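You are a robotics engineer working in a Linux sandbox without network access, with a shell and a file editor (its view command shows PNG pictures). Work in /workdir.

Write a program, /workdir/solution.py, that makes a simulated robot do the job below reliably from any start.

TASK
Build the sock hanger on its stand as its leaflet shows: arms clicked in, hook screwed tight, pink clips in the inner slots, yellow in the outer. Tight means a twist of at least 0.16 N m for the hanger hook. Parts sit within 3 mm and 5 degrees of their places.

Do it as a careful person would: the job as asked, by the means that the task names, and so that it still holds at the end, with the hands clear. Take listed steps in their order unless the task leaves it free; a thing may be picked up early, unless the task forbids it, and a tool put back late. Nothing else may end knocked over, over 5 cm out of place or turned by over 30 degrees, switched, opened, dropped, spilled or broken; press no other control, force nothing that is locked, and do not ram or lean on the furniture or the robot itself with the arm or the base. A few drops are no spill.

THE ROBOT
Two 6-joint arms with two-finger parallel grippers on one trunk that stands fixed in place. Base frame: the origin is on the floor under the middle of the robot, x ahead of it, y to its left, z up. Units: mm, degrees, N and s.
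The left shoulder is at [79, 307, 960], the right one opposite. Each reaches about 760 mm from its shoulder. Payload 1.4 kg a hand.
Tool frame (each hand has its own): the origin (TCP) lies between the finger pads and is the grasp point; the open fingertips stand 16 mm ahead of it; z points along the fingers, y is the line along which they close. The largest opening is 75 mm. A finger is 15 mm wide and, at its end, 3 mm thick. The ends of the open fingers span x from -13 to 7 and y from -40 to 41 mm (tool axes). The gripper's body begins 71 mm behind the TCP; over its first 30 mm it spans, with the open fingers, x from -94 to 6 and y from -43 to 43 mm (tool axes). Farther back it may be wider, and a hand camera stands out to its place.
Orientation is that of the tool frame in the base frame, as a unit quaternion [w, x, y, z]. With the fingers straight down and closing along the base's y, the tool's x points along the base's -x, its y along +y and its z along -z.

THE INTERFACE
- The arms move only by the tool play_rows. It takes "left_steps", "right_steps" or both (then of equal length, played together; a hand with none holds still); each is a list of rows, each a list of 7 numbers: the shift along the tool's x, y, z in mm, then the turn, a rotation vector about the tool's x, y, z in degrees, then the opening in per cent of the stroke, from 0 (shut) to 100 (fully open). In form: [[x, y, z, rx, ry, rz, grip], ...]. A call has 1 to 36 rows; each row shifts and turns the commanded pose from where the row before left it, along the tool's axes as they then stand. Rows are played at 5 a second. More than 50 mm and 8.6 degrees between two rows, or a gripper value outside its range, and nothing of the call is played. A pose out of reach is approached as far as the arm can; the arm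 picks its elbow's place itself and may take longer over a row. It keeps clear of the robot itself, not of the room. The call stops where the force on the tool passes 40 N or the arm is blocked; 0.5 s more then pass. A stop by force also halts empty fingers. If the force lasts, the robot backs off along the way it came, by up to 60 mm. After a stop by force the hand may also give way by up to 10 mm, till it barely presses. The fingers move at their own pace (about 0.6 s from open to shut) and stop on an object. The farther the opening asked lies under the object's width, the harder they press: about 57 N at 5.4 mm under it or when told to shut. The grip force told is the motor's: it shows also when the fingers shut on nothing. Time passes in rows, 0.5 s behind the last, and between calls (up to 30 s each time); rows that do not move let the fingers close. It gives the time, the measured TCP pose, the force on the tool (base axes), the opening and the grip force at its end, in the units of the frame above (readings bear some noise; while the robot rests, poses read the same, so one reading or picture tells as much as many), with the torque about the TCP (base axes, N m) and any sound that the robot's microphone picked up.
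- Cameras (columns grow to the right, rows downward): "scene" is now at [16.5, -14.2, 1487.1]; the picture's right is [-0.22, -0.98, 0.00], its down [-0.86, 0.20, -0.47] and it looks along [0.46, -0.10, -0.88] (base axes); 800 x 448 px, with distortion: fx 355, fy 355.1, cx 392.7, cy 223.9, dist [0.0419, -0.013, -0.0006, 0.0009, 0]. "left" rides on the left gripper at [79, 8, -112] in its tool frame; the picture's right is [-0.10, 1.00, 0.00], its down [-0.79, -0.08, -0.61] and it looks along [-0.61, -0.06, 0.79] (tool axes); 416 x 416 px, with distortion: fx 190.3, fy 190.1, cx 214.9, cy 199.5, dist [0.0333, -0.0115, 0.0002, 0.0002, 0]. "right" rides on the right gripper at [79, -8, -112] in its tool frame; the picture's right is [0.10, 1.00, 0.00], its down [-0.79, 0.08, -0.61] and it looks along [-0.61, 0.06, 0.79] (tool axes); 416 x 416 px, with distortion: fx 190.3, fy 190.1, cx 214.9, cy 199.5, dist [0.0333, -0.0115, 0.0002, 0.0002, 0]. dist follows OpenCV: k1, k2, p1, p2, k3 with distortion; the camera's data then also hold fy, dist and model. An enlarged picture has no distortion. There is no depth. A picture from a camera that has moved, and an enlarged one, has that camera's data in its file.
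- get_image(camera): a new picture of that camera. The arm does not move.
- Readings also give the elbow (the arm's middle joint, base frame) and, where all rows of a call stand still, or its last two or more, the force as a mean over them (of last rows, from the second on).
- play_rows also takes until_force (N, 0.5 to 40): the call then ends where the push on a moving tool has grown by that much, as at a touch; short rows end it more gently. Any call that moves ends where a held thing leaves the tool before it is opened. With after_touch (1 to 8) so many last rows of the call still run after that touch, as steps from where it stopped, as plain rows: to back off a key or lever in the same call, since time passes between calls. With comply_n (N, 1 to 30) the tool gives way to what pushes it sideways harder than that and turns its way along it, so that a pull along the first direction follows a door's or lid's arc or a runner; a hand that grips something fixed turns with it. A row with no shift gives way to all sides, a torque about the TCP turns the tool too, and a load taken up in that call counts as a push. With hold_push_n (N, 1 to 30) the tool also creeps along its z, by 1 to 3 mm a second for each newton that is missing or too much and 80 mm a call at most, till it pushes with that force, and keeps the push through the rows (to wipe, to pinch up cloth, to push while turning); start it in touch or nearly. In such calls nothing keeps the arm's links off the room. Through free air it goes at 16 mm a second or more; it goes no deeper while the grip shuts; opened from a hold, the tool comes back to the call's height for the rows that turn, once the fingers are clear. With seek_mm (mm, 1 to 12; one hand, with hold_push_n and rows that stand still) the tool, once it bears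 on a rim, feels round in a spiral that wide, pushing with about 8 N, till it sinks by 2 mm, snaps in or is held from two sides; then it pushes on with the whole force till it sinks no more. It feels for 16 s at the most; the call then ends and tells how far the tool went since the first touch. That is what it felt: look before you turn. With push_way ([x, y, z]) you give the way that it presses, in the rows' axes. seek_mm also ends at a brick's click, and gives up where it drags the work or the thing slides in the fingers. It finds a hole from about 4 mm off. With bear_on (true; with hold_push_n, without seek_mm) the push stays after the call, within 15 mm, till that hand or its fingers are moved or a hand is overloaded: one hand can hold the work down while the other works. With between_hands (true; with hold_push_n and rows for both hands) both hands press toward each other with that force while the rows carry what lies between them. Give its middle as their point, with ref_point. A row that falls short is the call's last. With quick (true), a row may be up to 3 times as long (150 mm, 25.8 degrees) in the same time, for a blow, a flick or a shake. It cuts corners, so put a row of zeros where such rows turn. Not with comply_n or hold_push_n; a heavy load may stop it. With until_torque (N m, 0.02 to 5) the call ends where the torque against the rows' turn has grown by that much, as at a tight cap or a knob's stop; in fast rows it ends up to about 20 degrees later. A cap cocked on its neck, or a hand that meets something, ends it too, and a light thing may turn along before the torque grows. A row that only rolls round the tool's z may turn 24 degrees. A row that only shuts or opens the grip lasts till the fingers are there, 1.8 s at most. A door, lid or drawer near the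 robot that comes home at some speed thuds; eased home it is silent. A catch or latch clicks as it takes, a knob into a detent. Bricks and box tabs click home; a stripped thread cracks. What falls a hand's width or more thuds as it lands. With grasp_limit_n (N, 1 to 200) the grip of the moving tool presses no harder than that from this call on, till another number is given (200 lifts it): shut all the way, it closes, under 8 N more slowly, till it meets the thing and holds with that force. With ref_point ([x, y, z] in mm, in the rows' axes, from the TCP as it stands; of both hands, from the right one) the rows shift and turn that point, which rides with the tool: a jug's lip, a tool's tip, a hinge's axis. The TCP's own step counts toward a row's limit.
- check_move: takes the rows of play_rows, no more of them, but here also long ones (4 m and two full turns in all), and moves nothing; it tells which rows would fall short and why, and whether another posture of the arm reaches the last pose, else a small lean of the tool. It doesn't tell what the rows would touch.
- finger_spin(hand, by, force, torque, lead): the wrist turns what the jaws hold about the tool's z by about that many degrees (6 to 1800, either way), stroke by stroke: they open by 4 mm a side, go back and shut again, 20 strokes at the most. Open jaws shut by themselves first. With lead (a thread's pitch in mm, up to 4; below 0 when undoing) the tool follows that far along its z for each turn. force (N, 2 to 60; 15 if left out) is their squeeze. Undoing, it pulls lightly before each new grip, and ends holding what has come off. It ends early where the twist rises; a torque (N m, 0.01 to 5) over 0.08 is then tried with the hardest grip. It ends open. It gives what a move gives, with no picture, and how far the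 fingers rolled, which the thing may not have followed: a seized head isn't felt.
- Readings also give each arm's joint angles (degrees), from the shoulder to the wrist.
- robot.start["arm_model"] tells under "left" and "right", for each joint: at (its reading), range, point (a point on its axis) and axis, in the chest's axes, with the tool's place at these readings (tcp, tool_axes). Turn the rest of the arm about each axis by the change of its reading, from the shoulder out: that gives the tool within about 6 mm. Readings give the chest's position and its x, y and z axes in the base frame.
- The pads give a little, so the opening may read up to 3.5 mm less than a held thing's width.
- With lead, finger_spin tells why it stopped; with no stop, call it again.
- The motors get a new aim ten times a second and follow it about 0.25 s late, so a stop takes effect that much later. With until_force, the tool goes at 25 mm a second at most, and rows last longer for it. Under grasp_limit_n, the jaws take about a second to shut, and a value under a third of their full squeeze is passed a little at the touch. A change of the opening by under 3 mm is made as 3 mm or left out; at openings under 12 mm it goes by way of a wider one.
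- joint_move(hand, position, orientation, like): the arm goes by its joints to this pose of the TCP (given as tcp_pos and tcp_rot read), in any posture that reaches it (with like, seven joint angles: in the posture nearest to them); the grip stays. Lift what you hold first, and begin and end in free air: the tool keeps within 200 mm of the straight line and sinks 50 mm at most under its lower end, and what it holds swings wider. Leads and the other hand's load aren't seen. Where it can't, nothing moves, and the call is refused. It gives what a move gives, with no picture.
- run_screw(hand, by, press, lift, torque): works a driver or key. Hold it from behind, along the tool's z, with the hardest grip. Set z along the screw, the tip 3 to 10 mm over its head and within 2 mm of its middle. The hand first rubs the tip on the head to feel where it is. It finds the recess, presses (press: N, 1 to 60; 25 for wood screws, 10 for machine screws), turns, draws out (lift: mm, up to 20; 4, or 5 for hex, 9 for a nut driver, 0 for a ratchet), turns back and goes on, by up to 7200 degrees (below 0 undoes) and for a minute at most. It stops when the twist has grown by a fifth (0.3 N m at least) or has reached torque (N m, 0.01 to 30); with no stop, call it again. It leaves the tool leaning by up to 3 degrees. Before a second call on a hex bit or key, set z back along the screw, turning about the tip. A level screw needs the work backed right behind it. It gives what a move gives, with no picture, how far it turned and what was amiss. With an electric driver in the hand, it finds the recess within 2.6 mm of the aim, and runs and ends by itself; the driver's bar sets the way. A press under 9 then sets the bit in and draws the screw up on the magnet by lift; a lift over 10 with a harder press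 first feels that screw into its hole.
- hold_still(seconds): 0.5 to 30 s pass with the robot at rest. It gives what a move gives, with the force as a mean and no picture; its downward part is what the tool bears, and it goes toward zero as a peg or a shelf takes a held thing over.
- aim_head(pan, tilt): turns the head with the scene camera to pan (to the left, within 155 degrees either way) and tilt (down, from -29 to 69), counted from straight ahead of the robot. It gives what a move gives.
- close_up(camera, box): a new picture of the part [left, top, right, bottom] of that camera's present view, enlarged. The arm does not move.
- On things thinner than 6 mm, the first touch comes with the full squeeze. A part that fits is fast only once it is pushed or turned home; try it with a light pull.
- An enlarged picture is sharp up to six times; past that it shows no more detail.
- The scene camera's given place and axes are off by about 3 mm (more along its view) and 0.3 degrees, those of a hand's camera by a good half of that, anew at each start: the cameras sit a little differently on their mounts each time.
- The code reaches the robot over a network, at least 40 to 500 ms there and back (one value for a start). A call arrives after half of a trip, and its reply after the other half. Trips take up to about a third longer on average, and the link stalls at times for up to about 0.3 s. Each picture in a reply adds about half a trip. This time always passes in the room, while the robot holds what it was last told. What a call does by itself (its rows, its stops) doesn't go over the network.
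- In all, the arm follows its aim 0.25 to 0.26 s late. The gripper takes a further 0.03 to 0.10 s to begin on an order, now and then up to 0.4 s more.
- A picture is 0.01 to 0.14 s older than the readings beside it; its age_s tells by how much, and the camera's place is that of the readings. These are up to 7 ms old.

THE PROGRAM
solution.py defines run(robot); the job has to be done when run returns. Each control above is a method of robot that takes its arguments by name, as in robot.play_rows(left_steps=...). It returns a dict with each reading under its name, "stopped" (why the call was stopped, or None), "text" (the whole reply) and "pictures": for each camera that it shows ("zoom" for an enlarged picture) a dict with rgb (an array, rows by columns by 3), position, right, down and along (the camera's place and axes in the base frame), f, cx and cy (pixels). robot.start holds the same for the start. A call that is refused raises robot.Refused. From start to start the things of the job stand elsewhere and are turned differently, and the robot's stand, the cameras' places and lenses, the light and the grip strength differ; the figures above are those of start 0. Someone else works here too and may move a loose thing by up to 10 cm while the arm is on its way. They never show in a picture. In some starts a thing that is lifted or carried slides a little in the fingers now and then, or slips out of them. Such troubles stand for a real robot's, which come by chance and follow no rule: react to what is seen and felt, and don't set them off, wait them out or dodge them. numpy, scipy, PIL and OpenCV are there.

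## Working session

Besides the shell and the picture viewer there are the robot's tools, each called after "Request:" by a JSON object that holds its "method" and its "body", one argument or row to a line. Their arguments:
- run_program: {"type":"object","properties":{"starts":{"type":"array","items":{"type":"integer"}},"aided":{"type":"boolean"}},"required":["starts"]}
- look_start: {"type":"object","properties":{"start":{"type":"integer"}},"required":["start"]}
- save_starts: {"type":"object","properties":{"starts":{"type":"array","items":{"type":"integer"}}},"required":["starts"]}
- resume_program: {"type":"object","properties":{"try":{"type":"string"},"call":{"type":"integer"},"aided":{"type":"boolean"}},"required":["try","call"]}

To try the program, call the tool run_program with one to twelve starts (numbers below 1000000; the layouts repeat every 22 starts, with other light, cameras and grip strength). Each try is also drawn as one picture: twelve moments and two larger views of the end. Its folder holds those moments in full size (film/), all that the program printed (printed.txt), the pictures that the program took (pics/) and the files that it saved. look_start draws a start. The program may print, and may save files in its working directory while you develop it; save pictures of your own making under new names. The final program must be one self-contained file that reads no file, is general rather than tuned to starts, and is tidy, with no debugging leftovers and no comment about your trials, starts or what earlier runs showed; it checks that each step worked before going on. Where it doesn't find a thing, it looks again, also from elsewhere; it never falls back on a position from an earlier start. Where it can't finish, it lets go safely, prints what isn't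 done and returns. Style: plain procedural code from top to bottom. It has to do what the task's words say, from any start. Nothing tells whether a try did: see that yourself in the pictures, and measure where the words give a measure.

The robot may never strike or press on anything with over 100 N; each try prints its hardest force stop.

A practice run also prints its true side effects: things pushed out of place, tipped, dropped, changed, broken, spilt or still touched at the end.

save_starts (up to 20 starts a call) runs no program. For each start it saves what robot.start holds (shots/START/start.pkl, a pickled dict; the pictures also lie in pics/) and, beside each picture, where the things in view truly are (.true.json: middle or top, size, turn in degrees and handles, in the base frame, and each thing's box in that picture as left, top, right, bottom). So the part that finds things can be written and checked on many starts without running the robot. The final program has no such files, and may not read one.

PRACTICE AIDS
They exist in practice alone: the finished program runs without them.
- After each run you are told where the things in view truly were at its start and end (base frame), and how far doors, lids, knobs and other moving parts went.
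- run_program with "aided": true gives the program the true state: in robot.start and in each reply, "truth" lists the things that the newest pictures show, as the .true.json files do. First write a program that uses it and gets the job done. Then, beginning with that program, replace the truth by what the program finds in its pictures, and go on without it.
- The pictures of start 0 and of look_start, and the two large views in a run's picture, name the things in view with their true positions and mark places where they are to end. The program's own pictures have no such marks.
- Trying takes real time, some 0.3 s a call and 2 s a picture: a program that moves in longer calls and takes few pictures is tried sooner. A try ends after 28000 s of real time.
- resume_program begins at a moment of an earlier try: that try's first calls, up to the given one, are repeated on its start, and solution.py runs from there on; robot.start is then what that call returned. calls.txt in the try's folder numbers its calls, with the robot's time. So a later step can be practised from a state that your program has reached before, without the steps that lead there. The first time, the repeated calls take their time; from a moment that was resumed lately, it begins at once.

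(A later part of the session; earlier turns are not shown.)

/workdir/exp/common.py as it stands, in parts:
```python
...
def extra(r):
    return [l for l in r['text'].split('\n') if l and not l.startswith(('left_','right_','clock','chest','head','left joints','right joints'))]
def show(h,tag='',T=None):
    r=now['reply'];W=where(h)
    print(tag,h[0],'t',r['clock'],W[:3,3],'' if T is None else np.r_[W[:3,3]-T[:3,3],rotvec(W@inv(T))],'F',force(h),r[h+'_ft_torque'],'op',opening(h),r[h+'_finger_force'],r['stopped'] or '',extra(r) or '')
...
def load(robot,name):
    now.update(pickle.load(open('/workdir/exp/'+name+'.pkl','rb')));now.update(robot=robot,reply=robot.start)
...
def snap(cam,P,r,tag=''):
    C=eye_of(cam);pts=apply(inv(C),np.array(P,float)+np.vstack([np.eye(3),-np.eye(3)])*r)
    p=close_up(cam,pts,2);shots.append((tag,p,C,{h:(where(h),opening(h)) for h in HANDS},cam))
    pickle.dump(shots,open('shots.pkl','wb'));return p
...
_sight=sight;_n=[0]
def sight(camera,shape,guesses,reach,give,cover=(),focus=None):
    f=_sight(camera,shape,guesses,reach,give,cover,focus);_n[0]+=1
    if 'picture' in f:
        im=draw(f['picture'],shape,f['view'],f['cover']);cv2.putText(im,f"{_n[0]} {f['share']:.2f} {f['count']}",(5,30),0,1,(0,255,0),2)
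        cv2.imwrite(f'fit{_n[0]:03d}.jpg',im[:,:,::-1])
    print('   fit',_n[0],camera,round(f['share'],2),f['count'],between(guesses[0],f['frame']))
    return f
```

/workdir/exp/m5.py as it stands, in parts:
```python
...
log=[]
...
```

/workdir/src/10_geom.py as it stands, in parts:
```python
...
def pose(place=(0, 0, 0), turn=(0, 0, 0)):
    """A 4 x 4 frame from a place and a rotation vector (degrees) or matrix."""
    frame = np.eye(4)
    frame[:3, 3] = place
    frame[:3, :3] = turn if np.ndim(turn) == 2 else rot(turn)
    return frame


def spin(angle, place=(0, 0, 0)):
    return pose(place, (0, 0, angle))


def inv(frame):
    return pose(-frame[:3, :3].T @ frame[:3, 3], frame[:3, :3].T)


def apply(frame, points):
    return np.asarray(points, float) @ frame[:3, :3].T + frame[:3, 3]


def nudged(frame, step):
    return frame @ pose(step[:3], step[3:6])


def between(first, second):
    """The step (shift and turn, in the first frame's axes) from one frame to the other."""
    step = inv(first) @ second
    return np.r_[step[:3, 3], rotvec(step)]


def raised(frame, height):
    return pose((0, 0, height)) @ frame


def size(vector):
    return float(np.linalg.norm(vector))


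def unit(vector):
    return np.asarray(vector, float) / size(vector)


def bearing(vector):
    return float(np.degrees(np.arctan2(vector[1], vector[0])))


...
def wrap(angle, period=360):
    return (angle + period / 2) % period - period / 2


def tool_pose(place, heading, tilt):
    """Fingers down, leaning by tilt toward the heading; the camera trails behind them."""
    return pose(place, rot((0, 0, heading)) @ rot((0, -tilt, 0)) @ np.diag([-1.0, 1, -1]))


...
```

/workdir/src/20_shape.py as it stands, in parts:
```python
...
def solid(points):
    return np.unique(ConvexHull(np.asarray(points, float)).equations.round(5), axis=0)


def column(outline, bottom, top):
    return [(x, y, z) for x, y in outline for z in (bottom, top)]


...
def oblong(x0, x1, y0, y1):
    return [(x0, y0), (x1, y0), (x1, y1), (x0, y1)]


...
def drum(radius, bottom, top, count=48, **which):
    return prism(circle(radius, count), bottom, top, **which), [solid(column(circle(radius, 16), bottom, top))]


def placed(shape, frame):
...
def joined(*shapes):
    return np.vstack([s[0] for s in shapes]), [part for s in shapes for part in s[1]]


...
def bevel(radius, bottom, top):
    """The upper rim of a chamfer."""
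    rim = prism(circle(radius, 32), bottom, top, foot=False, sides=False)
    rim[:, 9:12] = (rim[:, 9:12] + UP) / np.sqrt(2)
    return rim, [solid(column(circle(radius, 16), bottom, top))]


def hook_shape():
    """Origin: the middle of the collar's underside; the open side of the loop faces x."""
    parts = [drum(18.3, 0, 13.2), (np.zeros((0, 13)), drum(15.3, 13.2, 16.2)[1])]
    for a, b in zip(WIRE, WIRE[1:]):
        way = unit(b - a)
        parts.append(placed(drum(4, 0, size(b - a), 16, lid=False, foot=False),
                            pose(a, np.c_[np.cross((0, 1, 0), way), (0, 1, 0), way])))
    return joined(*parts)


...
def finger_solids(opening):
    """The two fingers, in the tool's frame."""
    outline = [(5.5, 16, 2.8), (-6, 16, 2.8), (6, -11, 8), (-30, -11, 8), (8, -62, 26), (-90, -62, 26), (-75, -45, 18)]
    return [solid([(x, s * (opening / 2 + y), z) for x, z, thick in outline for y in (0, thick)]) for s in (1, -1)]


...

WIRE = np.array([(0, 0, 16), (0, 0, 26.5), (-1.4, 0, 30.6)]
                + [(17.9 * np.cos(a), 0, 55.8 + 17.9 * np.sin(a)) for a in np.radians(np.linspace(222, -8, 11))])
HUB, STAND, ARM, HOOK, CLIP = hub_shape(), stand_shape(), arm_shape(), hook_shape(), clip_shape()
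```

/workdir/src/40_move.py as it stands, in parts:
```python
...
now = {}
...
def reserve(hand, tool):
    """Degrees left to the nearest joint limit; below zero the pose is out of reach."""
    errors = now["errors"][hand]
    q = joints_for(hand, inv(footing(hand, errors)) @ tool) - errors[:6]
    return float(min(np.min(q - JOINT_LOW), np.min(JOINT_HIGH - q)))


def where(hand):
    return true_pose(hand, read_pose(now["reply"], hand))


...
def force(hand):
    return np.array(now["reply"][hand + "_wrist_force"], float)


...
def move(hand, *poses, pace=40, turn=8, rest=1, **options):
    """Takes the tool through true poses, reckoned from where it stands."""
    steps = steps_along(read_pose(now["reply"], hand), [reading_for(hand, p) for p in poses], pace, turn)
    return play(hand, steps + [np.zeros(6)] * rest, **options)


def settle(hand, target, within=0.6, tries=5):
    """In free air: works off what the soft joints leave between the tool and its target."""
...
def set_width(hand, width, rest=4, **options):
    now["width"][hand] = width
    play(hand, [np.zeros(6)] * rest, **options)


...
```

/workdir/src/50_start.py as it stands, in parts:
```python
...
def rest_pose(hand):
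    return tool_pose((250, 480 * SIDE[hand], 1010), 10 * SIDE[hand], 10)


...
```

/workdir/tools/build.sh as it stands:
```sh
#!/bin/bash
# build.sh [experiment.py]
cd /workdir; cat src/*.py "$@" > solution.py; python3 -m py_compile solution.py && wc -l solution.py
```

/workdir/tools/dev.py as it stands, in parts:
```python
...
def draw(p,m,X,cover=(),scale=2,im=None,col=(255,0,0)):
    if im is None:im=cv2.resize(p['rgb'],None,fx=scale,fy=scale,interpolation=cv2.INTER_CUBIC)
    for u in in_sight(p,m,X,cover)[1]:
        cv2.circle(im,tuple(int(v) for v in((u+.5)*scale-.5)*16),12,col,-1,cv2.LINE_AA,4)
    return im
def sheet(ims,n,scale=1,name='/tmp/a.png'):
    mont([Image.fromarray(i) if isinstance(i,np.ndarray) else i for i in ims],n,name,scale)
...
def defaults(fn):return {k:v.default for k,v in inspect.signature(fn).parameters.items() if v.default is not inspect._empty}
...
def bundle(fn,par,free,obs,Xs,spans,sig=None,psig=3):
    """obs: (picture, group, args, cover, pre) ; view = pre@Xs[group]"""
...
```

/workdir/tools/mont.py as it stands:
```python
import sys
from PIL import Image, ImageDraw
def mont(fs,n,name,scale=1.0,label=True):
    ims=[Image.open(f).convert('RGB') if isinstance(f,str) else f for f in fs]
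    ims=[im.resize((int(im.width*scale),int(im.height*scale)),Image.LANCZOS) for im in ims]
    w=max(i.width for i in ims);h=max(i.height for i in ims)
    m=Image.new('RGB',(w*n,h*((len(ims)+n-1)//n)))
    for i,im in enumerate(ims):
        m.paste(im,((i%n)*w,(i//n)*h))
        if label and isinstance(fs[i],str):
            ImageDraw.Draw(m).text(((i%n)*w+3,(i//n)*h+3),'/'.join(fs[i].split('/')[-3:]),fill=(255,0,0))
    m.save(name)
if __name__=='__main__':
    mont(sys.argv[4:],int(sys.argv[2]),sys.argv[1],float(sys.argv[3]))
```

Request:
{"method": "resume_program", "body": {
  "try": "runs/016_start7",
  "call": 150
}}

```text
start 7: the program ran to its end; ended at 230 s after 78 calls; force stops 0; side effects: none; picture: runs/017_start7/film.png
truly, at the start (base frame, mm): hanger arm middle [244.0, 93.0, 738.0], turned -41.0 degrees; pink hanger clip middle [424.0, -115.0, 769.0], turned -68.0 degrees; yellow hanger clip middle [441.0, -156.0, 769.0], turned -68.0 degrees; hanger arm middle [275.0, 129.0, 738.0], turned -41.0 degrees; pink hanger clip middle [482.0, -139.0, 769.0], turned -68.0 degrees; yellow hanger clip middle [465.0, -99.0, 769.0], turned -68.0 degrees; hanger arm middle [307.0, 165.0, 738.0], turned -41.0 degrees; pink hanger clip middle [506.0, -82.0, 769.0], turned -68.0 degrees; yellow hanger clip middle [522.0, -123.0, 769.0], turned -68.0 degrees; hanger arm middle [338.0, 201.0, 738.0], turned -41.0 degrees; pink hanger clip middle [563.0, -106.0, 769.0], turned -68.0 degrees; yellow hanger clip middle [546.0, -65.0, 769.0], turned -68.0 degrees; hanger arm middle [370.0, 237.0, 738.0], turned -41.0 degrees; pink hanger clip middle [587.0, -48.0, 769.0], turned -68.0 degrees; yellow hanger clip middle [604.0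, -89.0, 769.0], turned -68.0 degrees; hanger arm middle [402.0, 273.0, 738.0], turned -41.0 degrees
truly, at the end (base frame, mm): hanger arm middle [244.0, 93.0, 738.0], turned -41.0 degrees; pink hanger clip middle [424.0, -115.0, 769.0], turned -68.0 degrees; yellow hanger clip middle [441.0, -156.0, 769.0], turned -68.0 degrees; hanger arm middle [275.0, 129.0, 738.0], turned -41.0 degrees; pink hanger clip middle [482.0, -139.0, 769.0], turned -68.0 degrees; yellow hanger clip middle [465.0, -99.0, 769.0], turned -68.0 degrees; hanger arm middle [307.0, 165.0, 738.0], turned -41.0 degrees; pink hanger clip middle [506.0, -82.0, 769.0], turned -68.0 degrees; yellow hanger clip middle [522.0, -123.0, 769.0], turned -68.0 degrees; hanger arm middle [338.0, 201.0, 738.0], turned -41.0 degrees; pink hanger clip middle [563.0, -106.0, 769.0], turned -68.0 degrees; yellow hanger clip middle [546.0, -65.0, 769.0], turned -68.0 degrees; hanger arm middle [370.0, 237.0, 738.0], turned -41.0 degrees; pink hanger clip middle [587.0, -48.0, 769.0], turned -68.0 degrees; yellow hanger clip middle [604.0, -89.0, 769.0], turned -68.0 degrees; hanger arm middle [597.0, 39.0, 810.0], turned -48.0 degrees
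5 [15.53 65.81] hd 39.9 [-6.6  4.1  0.3] 0.0 36.3  
0 hub 0.95 [ 0.65  0.8  -0.04 -0.18 -0.31 -5.41] hook 0.60 [15.47 50.33] hd 20.3 [-5.5  2.8 -1.5] 0.08 36.3  
0 hub 0.94 [ 0.54  0.05  0.51  0.02 -0.05 -5.94] hook 0.58 [15.52 45.47] hd 15.0 [ 4.9 -3.8 -0.5] 0.11 36.3  
0 hub 0.96 [ 0.35  0.1   0.6  -0.4  -0.2  -5.7 ] hook 0.61 [15.4  40.34] hd 10.1 [ 6.1 -4.  -0.7] 0.07 36.3  
0 hub 0.97 [-0.29 -0.56  0.45 -0.34  0.09 -5.76] hook 0.61 [15.47 35.14] hd 5.1 [-2.3  1.9 -2.7] 0.08 36.3  
0 hub 0.97 [ 0.06 -0.56  0.86 -0.31 -0.02 -5.89] hook 0.64 [15.34 30.75] hd 0.1 [ 5.1 -2.1 -2.8] 0.1 36.3  
0 hub 0.97 [-0.3  -0.93  0.76 -0.5   0.06 -5.89] hook 0.63 [15.47 25.16] hd -4.9 [ 6.3 -2.4 -1.9] 0.12 36.3  
0 hub 0.95 [ 0.47 -0.22  3.37 -0.43  0.05 -5.72] hook 0.59 [15.36 19.9 ] hd -10.2 [ 8.3 -4.3 -0.9] 0.11 36.3  
0 hub 0.97 [-0.52 -0.42  2.34 -0.29 -0.35 -5.84] hook 0.59 [15.31 15.69] hd -14.7 [ 4.6 -1.7 -0.3] 0.1 36.3  
0 hub 0.95 [ 0.16 -0.01  1.63 -0.42  0.19 -5.94] hook 0.61 [15.32 10.4 ] hd -20.2 [ 0.2 -0.6  0.2] 0.08 36.3  
0 hub 0.98 [-0.29 -0.5   1.03 -0.11 -0.06 -5.86] hook 0.58 [15.54  5.39] hd -24.9 [-3.3  0.6 -1.6] 0.1 36.3  
0 hub 0.96 [-0.42 -0.13  0.73 -0.13  0.09 -5.99] hook 0.59 [15.48  0.1 ] hd -30.2 [-3.4  0.5 -0.6] 0.11 36.3  
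0 hub 0.95 [-0.03  0.37  0.64 -0.46  0.15 -5.71] hook 0.58 [15.12 -4.21] hd -34.9 [ 4.9 -1.5  1.1] 0.09 36.3  
0 hub 0.95 [ 0.14  0.43  0.72 -0.08  0.26 -5.66] hook 0.62 [15.29 -9.85] hd -39.9 [ 0.1 -0.1 -2. ] 0.06 36.3  
0 hub 0.97 [-0.37 -0.22  0.78 -0.12 -0.12 -5.83] hook 0.60 [ 15.36 -15.05] hd -45.4 [ 1.4 -1.3 -1.9] 0.1 36.3  
0 hub 0.99 [ 0.25  0.66  0.71 -0.51 -0.36 -5.37] hook 0.56 [ 15.21 -20.07] hd -50.2 [-3.5  0.6 -2.6] 0.09 36.3  
0 hub 0.97 [-0.83 -0.92  0.64 -0.15  0.49 -5.92] hook 0.59 [ 15.2  -24.78] hd -54.7 [-6.5  1.2 -2.7] 0.09 36.3  
0 hub 0.96 [-0.02  0.59  1.01 -0.54 -0.18 -5.54] hook 0.62 [ 15.2  -30.01] hd -60.3 [-4.4  0.8 -1.1] 0.09 36.3  
0 hub 0.96 [-0.39 -0.25  1.55 -0.3   0.08 -5.83] hook 0.59 [ 15.19 -34.55] hd -65.4 [ 2.3 -1.4 -1.1] 0.0 36.3  
0 hub 0.97 [ 0.07  0.64  1.28 -0.34  0.2  -5.7 ] hook 0.62 [ 15.12 -39.17] hd -69.5 [-6.2  0.2 -0.6] 0.05 36.3  
0 hub 0.96 [-0.18  0.24  0.89 -0.05  0.24 -5.69] hook 0.63 [ 15.01 -44.33] hd -75.2 [-6.7  0.1 -1.2] 0.11 36.3  
0 hub 0.97 [-0.24  0.36  0.88 -0.4  -0.08 -5.52] hook 0.62 [ 14.94 -48.58] hd -80.0 [-5.7  0.5 -0.5] 0.09 36.3  
end hub 0.95 [ 0.27  0.3  -0.4  -0.21 -0.08 -2.85] hook 0.66 [ 15.59 -49.03] hd -78.9 [ 0.9 -0.6  1.1] 0.0 70.3
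```

```bash
cd /workdir; head -5 runs/017_start7/printed.txt; cat > tools/t6.py <<'EOF'
exec(open('/workdir/tools/dev.py').read())
L=pickle.load(open('runs/017_start7/log.pkl','rb'))
sheet([L[i][1]['picture']['rgb'] for i in (0,1,2,8,16,23)],3,1.2)
EOF
python3 tools/t6.py; grep -n "heard" -r runs/017_start7/printed.txt
```

```text
open hub 0.98 [-0.1  -1.12 -0.17 -0.06 -0.08 -0.65] hook 0.62 [16.69 64.09] hd 39.9 [ 1.2 -0.7  0.5] -0.02 69.7  
shut hub 0.95 [ 0.1   0.04  0.86 -0.32 -0.05 -0.67] hook 0.55 [15.53 65.81] hd 39.9 [-6.6  4.1  0.3] 0.0 36.3  
0 hub 0.95 [ 0.65  0.8  -0.04 -0.18 -0.31 -5.41] hook 0.60 [15.47 50.33] hd 20.3 [-5.5  2.8 -1.5] 0.08 36.3  
0 hub 0.94 [ 0.54  0.05  0.51  0.02 -0.05 -5.94] hook 0.58 [15.52 45.47] hd 15.0 [ 4.9 -3.8 -0.5] 0.11 36.3  
0 hub 0.96 [ 0.35  0.1   0.6  -0.4  -0.2  -5.7 ] hook 0.61 [15.4  40.34] hd 10.1 [ 6.1 -4.  -0.7] 0.07 36.3  
```

View /tmp/a.png

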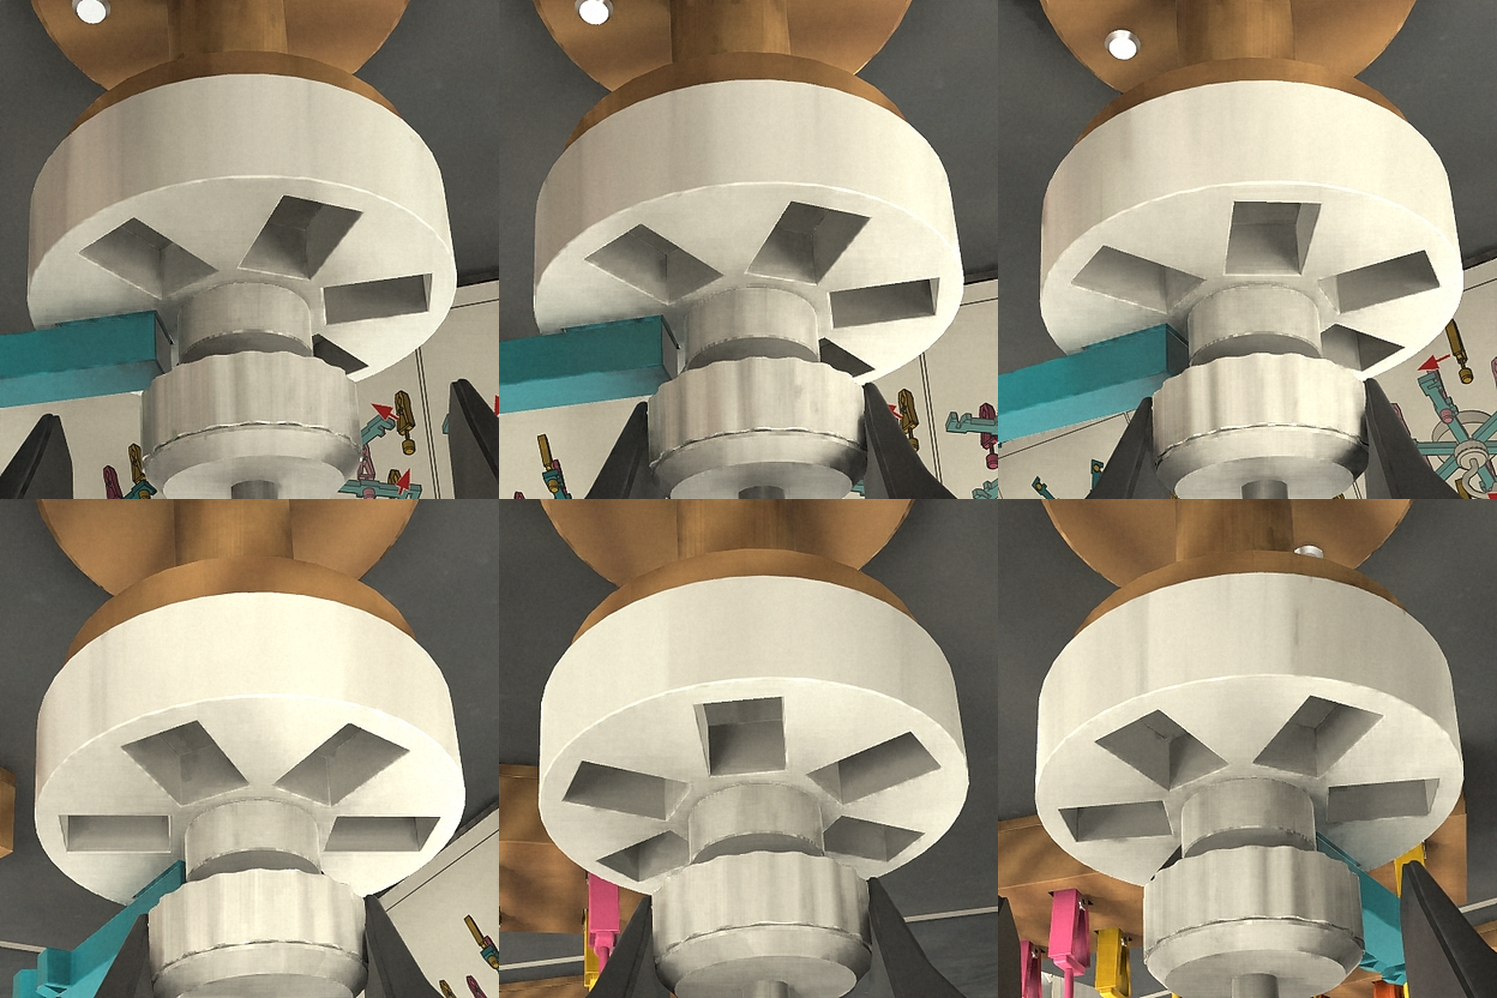

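```bash
cd /workdir; cat > tools/t6.py <<'EOF'
exec(open('/workdir/tools/dev.py').read())
L=pickle.load(open('runs/017_start7/log.pkl','rb'))
def hk(R=18.3,h=13.2,R2=15.3,h2=16.2,r=4,zc=55.8,Rl=17.9,a0=222,a1=-8,z1=26.5,x2=-1.4,z2=30.6,xc=0):
    W=np.array([(0, 0, h2), (0, 0, z1), (x2, 0, z2)]+[(xc+Rl*np.cos(a),0,zc+Rl*np.sin(a)) for a in np.radians(np.linspace(a0,a1,11))])
    parts=[drum(R,0,h),bevel(R2,h,h2)]
    for a,b in zip(W,W[1:]):
        way=unit(b-a);parts.append(placed(drum(r,0,size(b-a),16,lid=False,foot=False),pose(a,np.c_[np.cross((0,1,0),way),(0,1,0),way])))
    return joined(*parts)
obs=[];Xs=[]
for i in (0,1,2,5,8,12,16,20,22,23):
    tag,f,g,eye,op=L[i];K=inv(f['view'])@g['view']
    obs.append((g['picture'],len(Xs),(),g['cover'],f['view']));Xs.append(spin(bearing(K[:3,0]),(0,0,15.3)))
par,X,D=bundle(hk,defaults(hk),['R','h','R2','h2','r','zc','Rl','z1','x2','z2','a0'],obs,Xs,[10,8,6,4,3,2,2],[[.3,.3,1,.5,.5,5]]*len(Xs))
print(D)
sheet([draw(o[0],hk(**par),o[4]@x,o[3]) for o,x in zip(obs,X)][::2]+[draw(obs[-1][0],hk(**par),obs[-1][4]@X[-1],obs[-1][3])],3,.7)
EOF
python3 tools/t6.py
```

```text
{'R': 18.97, 'h': 12.41, 'R2': 15.43, 'h2': 15.83, 'r': 3.92, 'zc': 53.93, 'Rl': 18.02, 'a0': 223.07, 'a1': -8.0, 'z1': 25.95, 'x2': -1.87, 'z2': 30.94, 'xc': 0.0} share 0.72
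[[ 0.02 -0.08  1.72  0.09 -0.03  0.31]
 [ 0.05 -0.12  1.61  0.24  0.06 -0.9 ]
 [ 0.02 -0.02  1.63  0.1  -0.01 -0.74]
 [ 0.07 -0.03  1.57  0.1   0.08 -0.49]
 [ 0.02  0.01  1.57  0.06  0.03 -0.52]
 [ 0.06 -0.05  1.47  0.05  0.01 -0.16]
 [ 0.06  0.    1.42  0.03  0.1  -0.6 ]
 [ 0.09  0.02  1.31  0.14  0.09 -0.62]
 [ 0.07 -0.05  1.27 -0.    0.17 -0.96]
 [ 0.06 -0.01  1.31  0.08  0.04 -1.14]]
```

View /tmp/a.png

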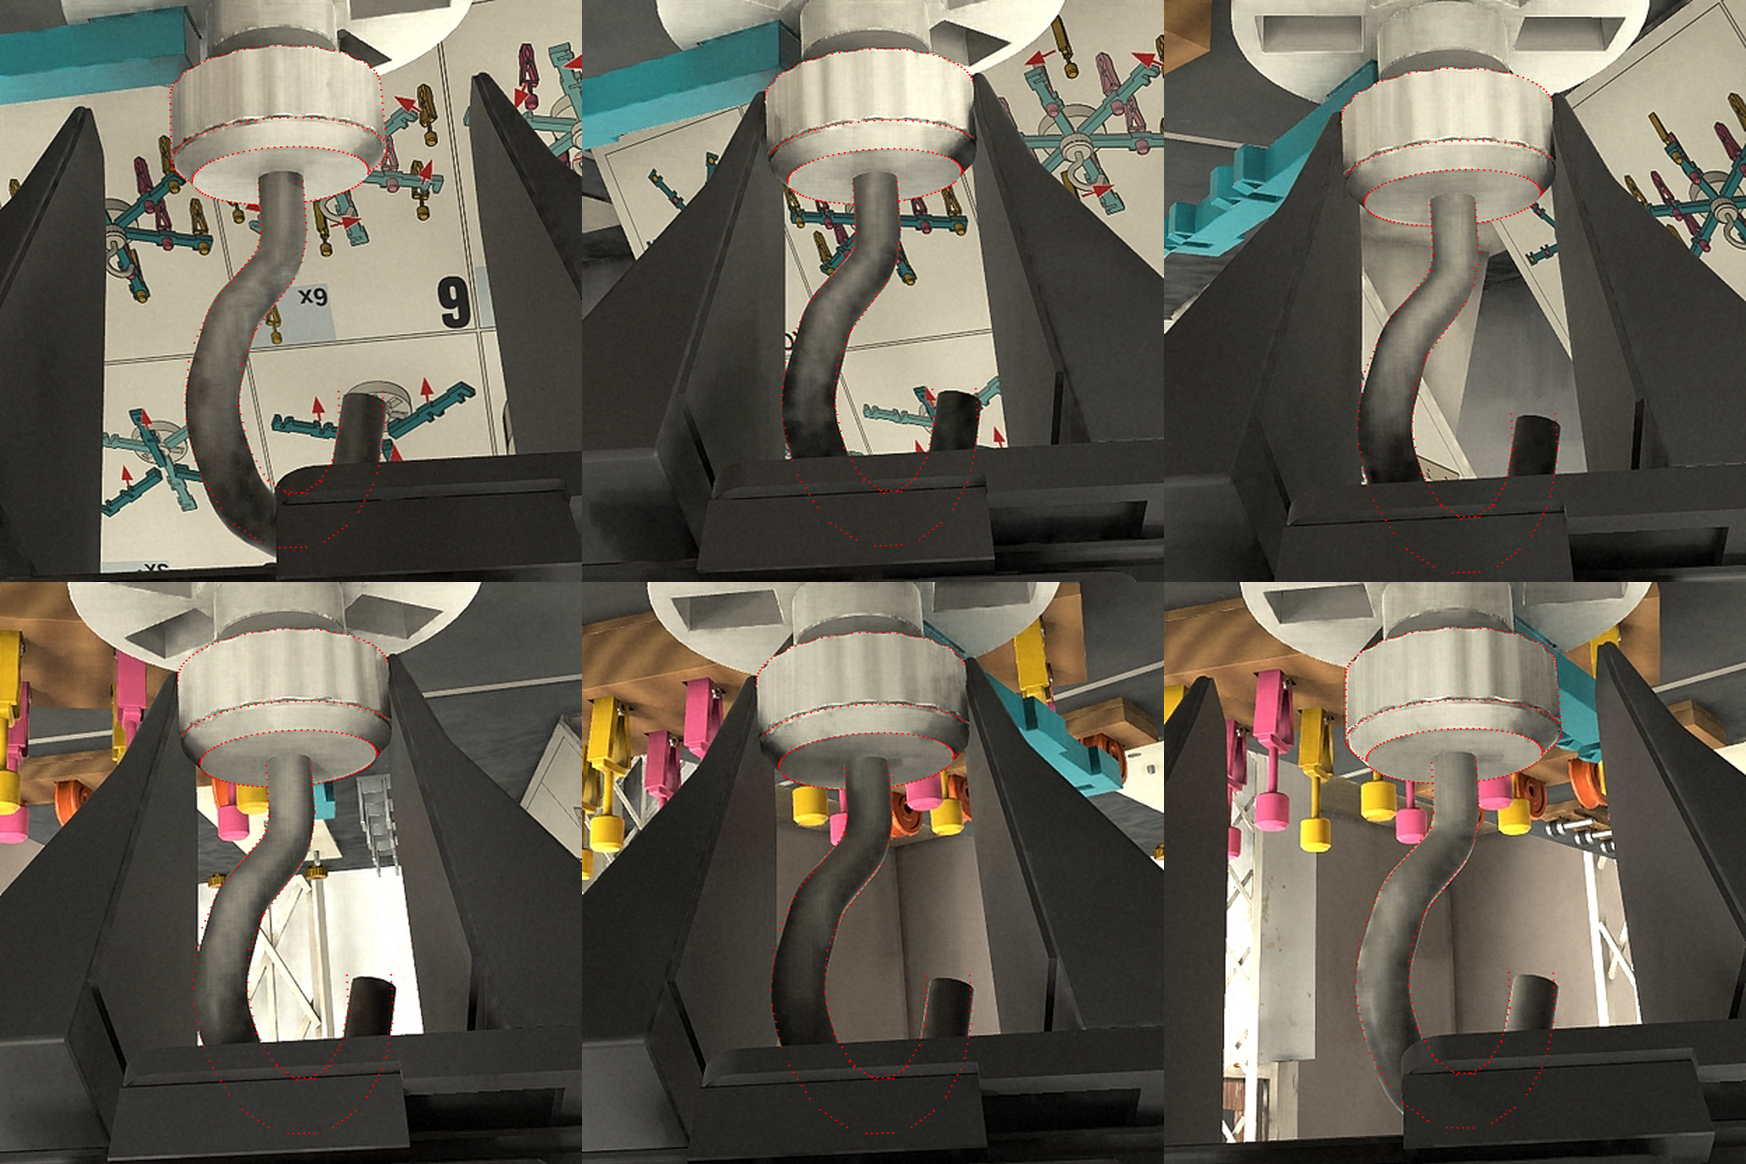

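```bash
cd /workdir; python3 - <<'EOF'
import re
s=open('src/20_shape.py').read()
s=s.replace("parts = [drum(18.3, 0, 13.2), (np.zeros((0, 13)), drum(15.3, 13.2, 16.2)[1])]","parts = [drum(18.95, 0, 12.5), bevel(15.45, 12.5, 15.9)]")
s=s.replace("""WIRE = np.array([(0, 0, 16), (0, 0, 26.5), (-1.4, 0, 30.6)]
                + [(17.9 * np.cos(a), 0, 55.8 + 17.9 * np.sin(a)) for a in np.radians(np.linspace(222, -8, 11))])""","""WIRE = np.array([(0, 0, 16), (0, 0, 26), (-1.9, 0, 31)]
                + [(18 * np.cos(a), 0, 54 + 18 * np.sin(a)) for a in np.radians(np.linspace(223, -3, 11))])""")
s=s.replace("""    return [solid([(x, s * (opening / 2 + y), z) for x, z, thick in outline for y in (0, thick)]) for s in (1, -1)]""","""    fingers = [solid([(x, s * (opening / 2 + y), z) for x, z, thick in outline for y in (0, thick)]) for s in (1, -1)]
    return fingers + [solid(column(oblong(-94, 8, -45, 45), -100, -62))]""")
s=s.replace('"""The two fingers, in the tool\'s frame."""','"""The two fingers and the gripper\'s body, in the tool\'s frame."""')
open('src/20_shape.py','w').write(s)
EOF
cat > exp/m5.py <<'EOF'
log=[]
def run(robot):
    load(robot,'s7');h='left';hub=now['hub'];now['width'][h]=70
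    yaw=bearing(hub[:3,0])-52;z=16.5;tw=-3;total=0
    def tool(hd,z):return tool_pose(hub[:3,3]+(0,0,z+9),hd,35)@pose((0,0,-8))
    def state(tag):
        nonlocal tw,z
        Kg=spin(yaw,hub[:3,3]+(0,0,z))
        f=_sight(h,HUB,[hub@spin(tw+d) for d in(0,-5,5)],4,(3,3,3,2,2,5),placed(HOOK,Kg)[1]+placed(ARM,hub@spin(tw-60))[1]);Hf=f['frame']
        Kg=Hf@spin(yaw-bearing(Hf[:3,0]),(0,0,z))
        g=_sight(h,HOOK,[Kg,Kg@spin(10),Kg@spin(-10)],2,(.05,.05,3,.05,.05,8));Kf=g['frame'];tw=between(hub,Hf)[5];z=between(Hf,Kf)[2]
        r=now['reply']
        print(tag,total,'hub %.2f'%f['share'],between(hub,Hf)[3:].round(1),'hook %.2f'%g['share'],between(Hf,Kf)[[2,5]].round(1),'hd %.0f'%bearing(-where(h)[:3,0]),force(h),r[h+'_ft_torque'][2],r['stopped'] or '',extra(r) or '')
        return bearing(Kf[:3,0])
    hd=-80
    for stroke in range(30):
        set_width(h,70,rest=3)
        top=max(a for a in range(-40,41,5) if abs(wrap(yaw-a,180))<=40)
        move(h,*[tool(a,z) for a in np.linspace(hd,top,12)[1:]]);settle(h,tool(top,z));hd=top
        set_width(h,0)
        while hd>-80:
            d=min(60,hd+80) if z>10.6 else 10
            move(h,*[tool(hd-d*j/10,z) for j in range(1,11)]);hd-=d;yaw-=d;total+=d
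            yaw=state(stroke)
            if 'crack' in now['reply']['text'] or abs(tw)>14:break
        if abs(tw)>14 or 'crack' in now['reply']['text']:break
    set_width(h,70);state('end')
EOF
tools/build.sh exp/common.py exp/m5.py; tail -1 runs/017_start7/calls.txt
```

```text
734 solution.py
228 230.0 s close_up
```

Request:
{"method": "resume_program", "body": {
  "try": "runs/017_start7",
  "call": 228
}}

```text
start 7: the program ran to its end; ended at 633 s after 293 calls; force stops 0; side effects: none; picture: runs/018_start7/film.png
truly, at the start (base frame, mm): hanger arm middle [244.0, 93.0, 738.0], turned -41.0 degrees; pink hanger clip middle [424.0, -115.0, 769.0], turned -68.0 degrees; yellow hanger clip middle [441.0, -156.0, 769.0], turned -68.0 degrees; hanger arm middle [275.0, 129.0, 738.0], turned -41.0 degrees; pink hanger clip middle [482.0, -139.0, 769.0], turned -68.0 degrees; yellow hanger clip middle [465.0, -99.0, 769.0], turned -68.0 degrees; hanger arm middle [307.0, 165.0, 738.0], turned -41.0 degrees; pink hanger clip middle [506.0, -82.0, 769.0], turned -68.0 degrees; yellow hanger clip middle [522.0, -123.0, 769.0], turned -68.0 degrees; hanger arm middle [338.0, 201.0, 738.0], turned -41.0 degrees; pink hanger clip middle [563.0, -106.0, 769.0], turned -68.0 degrees; yellow hanger clip middle [546.0, -65.0, 769.0], turned -68.0 degrees; hanger arm middle [370.0, 237.0, 738.0], turned -41.0 degrees; pink hanger clip middle [587.0, -48.0, 769.0], turned -68.0 degrees; yellow hanger clip middle [604.0, -89.0, 769.0], turned -68.0 degrees; hanger arm middle [402.0, 273.0, 738.0], turned -41.0 degrees
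truly, at the end (base frame, mm): hanger arm middle [244.0, 93.0, 738.0], turned -41.0 degrees; pink hanger clip middle [424.0, -115.0, 769.0], turned -68.0 degrees; yellow hanger clip middle [441.0, -156.0, 769.0], turned -68.0 degrees; hanger arm middle [275.0, 129.0, 738.0], turned -41.0 degrees; pink hanger clip middle [482.0, -139.0, 769.0], turned -68.0 degrees; yellow hanger clip middle [465.0, -99.0, 769.0], turned -68.0 degrees; hanger arm middle [307.0, 165.0, 738.0], turned -41.0 degrees; pink hanger clip middle [506.0, -82.0, 769.0], turned -68.0 degrees; yellow hanger clip middle [522.0, -123.0, 769.0], turned -68.0 degrees; hanger arm middle [338.0, 201.0, 738.0], turned -41.0 degrees; pink hanger clip middle [563.0, -106.0, 769.0], turned -68.0 degrees; yellow hanger clip middle [546.0, -65.0, 769.0], turned -68.0 degrees; hanger arm middle [370.0, 237.0, 738.0], turned -41.0 degrees; pink hanger clip middle [587.0, -48.0, 769.0], turned -68.0 degrees; yellow hanger clip middle [604.0, -89.0, 769.0], turned -68.0 degrees; hanger arm middle [605.0, 46.0, 810.0], turned -40.0 degrees
b 0.95 [ 0.2 -0.4 -5.3] hook 0.86 [ 11.5 -66.3] hd -80 [-6.5  0.4 -1.5] 0.1  
16 1530 hub 0.94 [-0.1 -0.2 -5.7] hook 0.86 [  11.3 -125.1] hd -80 [-6.7  0.5 -0.5] 0.06  
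17 1590 hub 0.97 [ 0.   0.  -5.8] hook 0.89 [ 11.1 176.7] hd -20 [ 3.8 -2.   1. ] 0.09  
17 1650 hub 0.95 [ 0.2  0.1 -5.6] hook 0.86 [ 10.9 115.3] hd -80 [-7.   1.6 -0.7] 0.09  
18 1710 hub 0.96 [ 0.2 -0.1 -5.4] hook 0.89 [10.7 57.9] hd -79 [-8.3  0.1  0.6] 0.08  
19 1770 hub 0.97 [-0.2  0.  -5.4] hook 0.86 [10.5 -1.9] hd -19 [ 4.9 -2.8  1.1] 0.09  
19 1780 hub 0.96 [ 0.2  0.1 -5.8] hook 0.88 [ 10.4 -11.9] hd -30 [-4.4  1.1 -1.3] 0.1  
19 1790 hub 0.95 [-0.   0.1 -5.8] hook 0.82 [ 10.4 -22. ] hd -40 [-0.2  0.8 -0.6] 0.1  
19 1800 hub 0.96 [ 0.  -0.2 -5.6] hook 0.85 [ 10.4 -32.9] hd -50 [ 3.1 -2.3 -1.3] 0.11  
19 1810 hub 0.96 [ 0.1 -0.3 -5.4] hook 0.88 [ 10.2 -42.3] hd -60 [-4.   0.1 -1.8] 0.11  
19 1820 hub 0.97 [ 0.2  0.3 -5.6] hook 0.83 [ 10.2 -53. ] hd -70 [-5.  -0.3  0.6] 0.09  
19 1830 hub 0.95 [-0.3  0.2 -5.6] hook 0.85 [ 10.3 -62.8] hd -80 [-5.4  0.4 -0.2] 0.1  
20 1840 hub 0.94 [ 0.4 -0.  -5.5] hook 0.85 [ 10.2 -72.8] hd -25 [ 0.3 -1.2 -1.2] 0.07  
20 1850 hub 0.98 [-0.1 -0.2 -5.7] hook 0.85 [ 10.2 -82.5] hd -35 [ 2.9 -1.  -0.7] 0.07  
20 1860 hub 0.92 [ 0.3  0.  -5.1] hook 0.82 [ 10.2 -91.9] hd -45 [-6.2  1.3 -3.7] 0.08  
20 1870 hub 0.91 [ 0.  -0.1 -5.6] hook 0.86 [  10.2 -102.4] hd -55 [-6.2  1.6 -0.7] 0.11  
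20 1880 hub 0.95 [ 0.  -0.2 -5.6] hook 0.87 [  10.1 -112.4] hd -65 [-6.7  1.2  0.1] 0.08  
20 1890 hub 0.95 [-0.2 -0.4 -5.8] hook 0.86 [  10.1 -122. ] hd -75 [-6.6  1.7 -0.3] 0.08  
20 1900 hub 0.96 [-0.  -0.1 -5.7] hook 0.86 [  10.  -132.5] hd -85 [-8.   1.2  0.2] 0.06  
21 1910 hub 0.93 [-0.2 -0.  -5.6] hook 0.53 [  10.1 -143.5] hd 30 [ 6.5 -2.9  2.1] 0.07  
21 1920 hub 0.95 [-0.1  0.1 -5.9] hook 0.87 [  10.  -149.1] hd 20 [ 4.3 -3.2  1.7] 0.11  
21 1930 hub 0.95 [-0.   0.2 -5.6] hook 0.86 [  10.  -159.2] hd 10 [-5.7  3.5  0. ] 0.06  
21 1940 hub 0.92 [-0.1  0.1 -5.8] hook 0.89 [   9.9 -168.6] hd 0 [ 6.3 -3.2  1.1] 0.12  
21 1950 hub 0.96 [-0.1  0.  -7. ] hook 0.85 [   9.9 -177. ] hd -9 [ 4.3 -2.8  3.2] 0.15  
21 1960 hub 0.96 [-0.3  0.1 -8.4] hook 0.88 [  9.9 173.5] hd -20 [ 1.8 -1.7 -0.4] 0.28  
21 1970 hub 0.95 [ -0.2   0.2 -10.1] hook 0.82 [  9.8 165.8] hd -29 [-4.4  0.5  1.7] 0.34  
21 1980 hub 0.96 [ -0.3   0.2 -16.7] hook 0.89 [  9.8 162.9] hd -38 [-6.   0.4  1.9] 0.63  
end 1980 hub 0.57 [ -0.2   0.1 -19.9] hook 0.84 [   9.8 -172.8] hd -41 [-4.4  1.   1.2] 0.05
```

```bash
cd /workdir; head -34 runs/018_start7/printed.txt; ls runs/018_start7/pics | tail -5; python3 tools/mont.py /tmp/a.png 3 1 $(ls runs/018_start7/pics/*.png | tail -6)
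```

```text
0 60 hub 0.96 [ 0.1  0.1 -5.7] hook 0.85 [  16.4 -107.8] hd -59 [-6.1  3.2 -1.4] 0.07  
0 80 hub 0.95 [ 0.1 -0.3 -5.7] hook 0.89 [  16.3 -128. ] hd -80 [-7.6  1.8  0.4] 0.1  
1 140 hub 0.97 [-0.4  0.2 -5.5] hook 0.90 [ 16.1 173.7] hd -20 [ 5.8 -3.3 -0.6] 0.09  
1 200 hub 0.96 [ 0.1 -0.1 -5.6] hook 0.88 [ 15.9 112.2] hd -80 [-7.1  1.5 -3.3] 0.05  
2 260 hub 0.95 [ 0.5 -0.1 -5.2] hook 0.90 [15.7 56.6] hd -80 [1.4 0.  0.3] 0.13  
3 320 hub 0.97 [ 0.1 -0.  -5.5] hook 0.86 [15.5 -3.3] hd -19 [ 4.7 -1.2  1.3] 0.12  
3 380 hub 0.95 [ 0.2 -0.2 -5.5] hook 0.86 [ 15.3 -64.2] hd -80 [-6.3  0.4 -0.8] 0.06  
4 440 hub 0.95 [ 0.3 -0.1 -5.2] hook 0.86 [  15.1 -123.6] hd -74 [-7.2  0.8 -0.1] 0.07  
4 445 hub 0.96 [ 0.  -0.  -5.4] hook 0.86 [  15.1 -129.4] hd -80 [-6.6  0.3  0.4] 0.03  
5 505 hub 0.97 [ 0.  -0.  -5.6] hook 0.91 [ 14.8 172.8] hd -19 [ 2.8 -2.3  2.1] 0.11  
5 565 hub 0.95 [ 0.   0.3 -5.7] hook 0.86 [ 14.6 110.8] hd -81 [-7.3  1.6  0.5] 0.04  
6 620 hub 0.96 [ 0.7 -0.3 -4.9] hook 0.90 [14.5 58. ] hd -80 [-7.6  1.  -0.3] 0.06  
7 680 hub 0.96 [-0.1 -0.2 -5.8] hook 0.86 [14.2  0.1] hd -20 [-1.8 -0.6 -3. ] 0.06  
7 740 hub 0.96 [ 0.1 -0.  -5.4] hook 0.85 [ 14. -61.] hd -80 [-6.2  0.5 -2.3] 0.06  
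8 800 hub 0.97 [ 0.6  0.  -4.9] hook 0.88 [  13.8 -120.2] hd -74 [-6.7  1.8 -0.4] 0.09  
8 805 hub 0.96 [-0.1 -0.2 -5.8] hook 0.86 [  13.8 -125. ] hd -80 [-7.3  0.7  0.1] 0.07  
9 865 hub 0.97 [-0.1  0.1 -5.8] hook 0.87 [ 13.6 177.3] hd -19 [-0.4 -0.7 -1.1] 0.05  
9 925 hub 0.95 [ 0.2 -0.4 -5.4] hook 0.87 [ 13.4 115.5] hd -80 [-6.2  2.1 -2.1] 0.06  
10 985 hub 0.95 [ 0.2 -0.1 -5.6] hook 0.89 [13.2 58.6] hd -80 [-11.6   1.5  -0.1] 0.09  
11 1045 hub 0.96 [ 0.1  0.1 -5.7] hook 0.85 [13.  -0.6] hd -19 [-3.4  0.9 -1.9] 0.08  
11 1105 hub 0.97 [ 0.2 -0.1 -5.4] hook 0.85 [ 12.8 -62. ] hd -81 [-9.3  1.3 -0.6] 0.07  
12 1165 hub 0.95 [-0.3 -0.1 -5.6] hook 0.87 [  12.6 -121.1] hd -74 [-1.4 -0.2  0. ] 0.07  
12 1170 hub 0.96 [-0.1 -0.1 -5.6] hook 0.88 [  12.6 -127. ] hd -80 [-6.4  1.3  0.9] 0.08  
13 1230 hub 0.97 [-0.1 -0.1 -5.7] hook 0.90 [ 12.4 174.3] hd -19 [ 5.4 -2.3  0.9] 0.06  
13 1290 hub 0.95 [ 0.1 -0.2 -5.7] hook 0.85 [ 12.2 112.5] hd -80 [-4.   0.1 -0.4] 0.04  
14 1350 hub 0.96 [-0.  -0.4 -5.5] hook 0.86 [11.9 54.1] hd -80 [-8.4  2.3 -0.9] 0.11  
15 1410 hub 0.96 [-0.1 -0.  -5.6] hook 0.88 [11.7 -5.4] hd -19 [-0.8  0.5  0.8] 0.09  
15 1470 hub 0.95 [ 0.2 -0.4 -5.3] hook 0.86 [ 11.5 -66.3] hd -80 [-6.5  0.4 -1.5] 0.1  
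16 1530 hub 0.94 [-0.1 -0.2 -5.7] hook 0.86 [  11.3 -125.1] hd -80 [-6.7  0.5 -0.5] 0.06  
17 1590 hub 0.97 [ 0.   0.  -5.8] hook 0.89 [ 11.1 176.7] hd -20 [ 3.8 -2.   1. ] 0.09  
17 1650 hub 0.95 [ 0.2  0.1 -5.6] hook 0.86 [ 10.9 115.3] hd -80 [-7.   1.6 -0.7] 0.09  
18 1710 hub 0.96 [ 0.2 -0.1 -5.4] hook 0.89 [10.7 57.9] hd -79 [-8.3  0.1  0.6] 0.08  
19 1770 hub 0.97 [-0.2  0.  -5.4] hook 0.86 [10.5 -1.9] hd -19 [ 4.9 -2.8  1.1] 0.09  
19 1780 hub 0.96 [ 0.2  0.1 -5.8] hook 0.88 [ 10.4 -11.9] hd -30 [-4.4  1.1 -1.3] 0.1  
573_zoom.png
575_zoom.json
575_zoom.png
576_zoom.json
576_zoom.png
```

View /tmp/a.png

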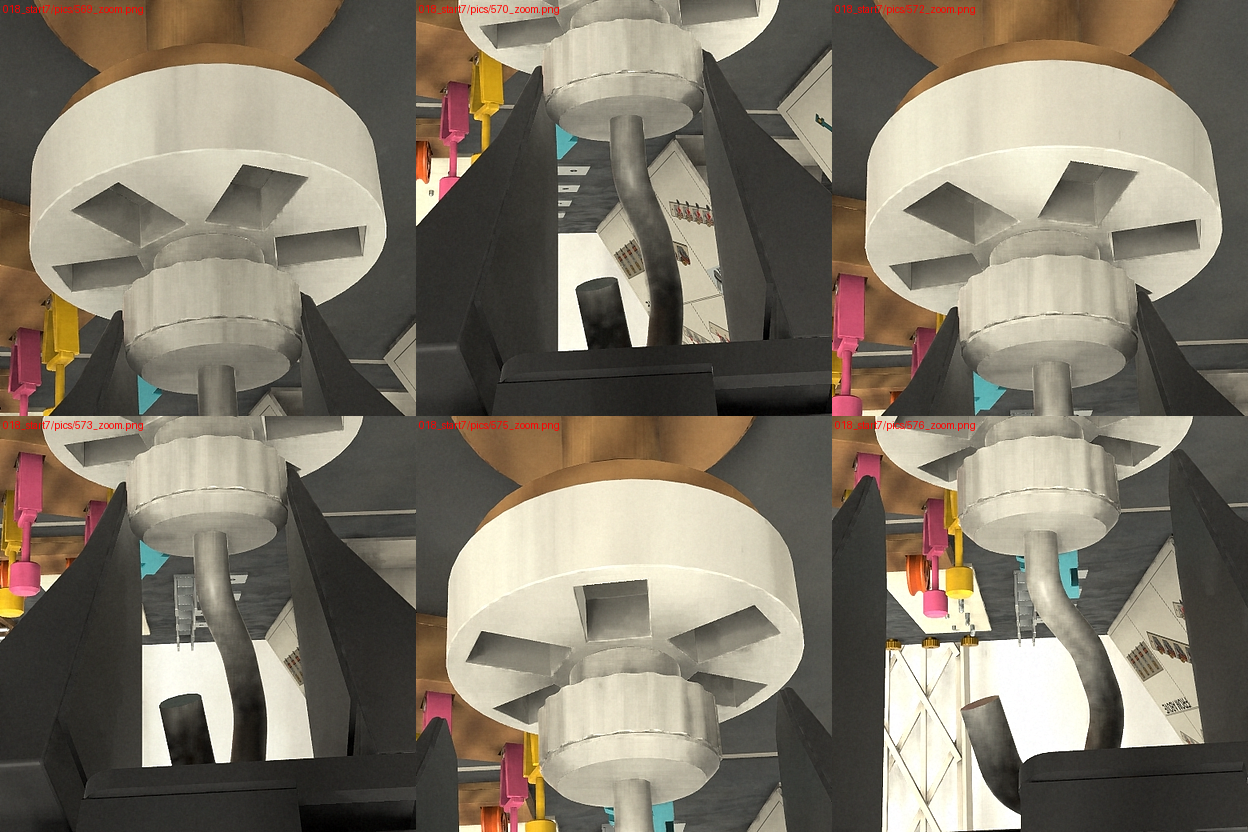

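```bash
cd /workdir
cat > exp/m6.py <<'EOF'
def run(robot):
    load(robot,'s7');hub=now['hub'];now['width']['left']=70
    T=where('left');move('left',nudged(T,[0,0,-60,0,0,0]),raised(nudged(T,[0,0,-60,0,0,0]),60),rest_pose('left'))
    h='right';P=hub@spin(-60+5)
    for c,x in(((424,-115),76),((441,-156),125)):
        C=spin(-68,(*c,801));now['width'][h]=30;tilt=35
        G=tool_pose((0,0,3),68+20,tilt)@pose((-5.5,0,-16))
        move(h,raised(C@G,100),raised(C@G,30));settle(h,raised(C@G,30))
        C=sight(h,CLIP,[C],8,(4,4,3,2,2,5))['frame']
        move(h,C@G,pace=10);settle(h,C@G);C2=sight(h,CLIP,[C],3,(2,2,2,2,2,5))['frame'];set_width(h,0);show(h,'grip',C@G)
        move(h,raised(C@G,40),pace=10);show(h,'up');move(h,raised(C@G,100))
        held=inv(where(h))@sight(h,CLIP,[where(h)@inv(G)],4,(2,.5,2,1,4,5))['frame']
        def tool(P,y,z):return P@pose((x,y,9+z))@inv(held)
        print(reserve(h,tool(P,0,0)))
        move(h,tool(P,-30,85),tool(P,-30,5));settle(h,tool(P,-30,5))
        for y in(-20,-14):
            Cf=sight(h,CLIP,[where(h)@held],2,(1,.5,1,1,2,3))['frame'];held=inv(where(h))@Cf
            P=sight(h,ARM,[P,P@spin(3),P@spin(-3)],5,(3,3,3,1,1,3),placed(CLIP,Cf)[1],focus=column(oblong(45,136,-12,9),0,9))['frame']
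            print('rel',between(P,Cf));settle(h,tool(P,y,5),.5)
        for y in(-10,-6,-3,0,1):
            move(h,tool(P,y,5),pace=4);show(h,y,tool(P,0,0))
        Cf=sight(h,CLIP,[where(h)@held],2,(1,.5,1,1,2,3),placed(ARM,P)[1])['frame']
        P=sight(h,ARM,[P,P@spin(3),P@spin(-3)],5,(3,3,3,1,1,3),placed(CLIP,Cf)[1],focus=column(oblong(45,136,-12,9),0,9))['frame'];print('rel',between(P,Cf))
        move(h,tool(P,0,1.5),pace=3);show(h,'down',tool(P,0,0));set_width(h,26)
        move(h,tool(P,0,30),pace=10)
        Cf=sight(h,CLIP,[P@pose((x,0,9))],4,(2,2,2,3,3,8),placed(ARM,P)[1])['frame']
        P=sight(h,ARM,[P,P@spin(3),P@spin(-3)],5,(3,3,3,1,1,3),placed(CLIP,Cf)[1],focus=column(oblong(45,136,-12,9),0,9))['frame'];print('seat',between(P,Cf))
        snap(h,apply(P,(x,0,9)),20,'seat')
        move(h,tool(P,0,90))
EOF
tools/build.sh exp/common.py exp/m6.py; tail -1 runs/018_start7/calls.txt
```

```text
736 solution.py
521 632.5 s close_up
```

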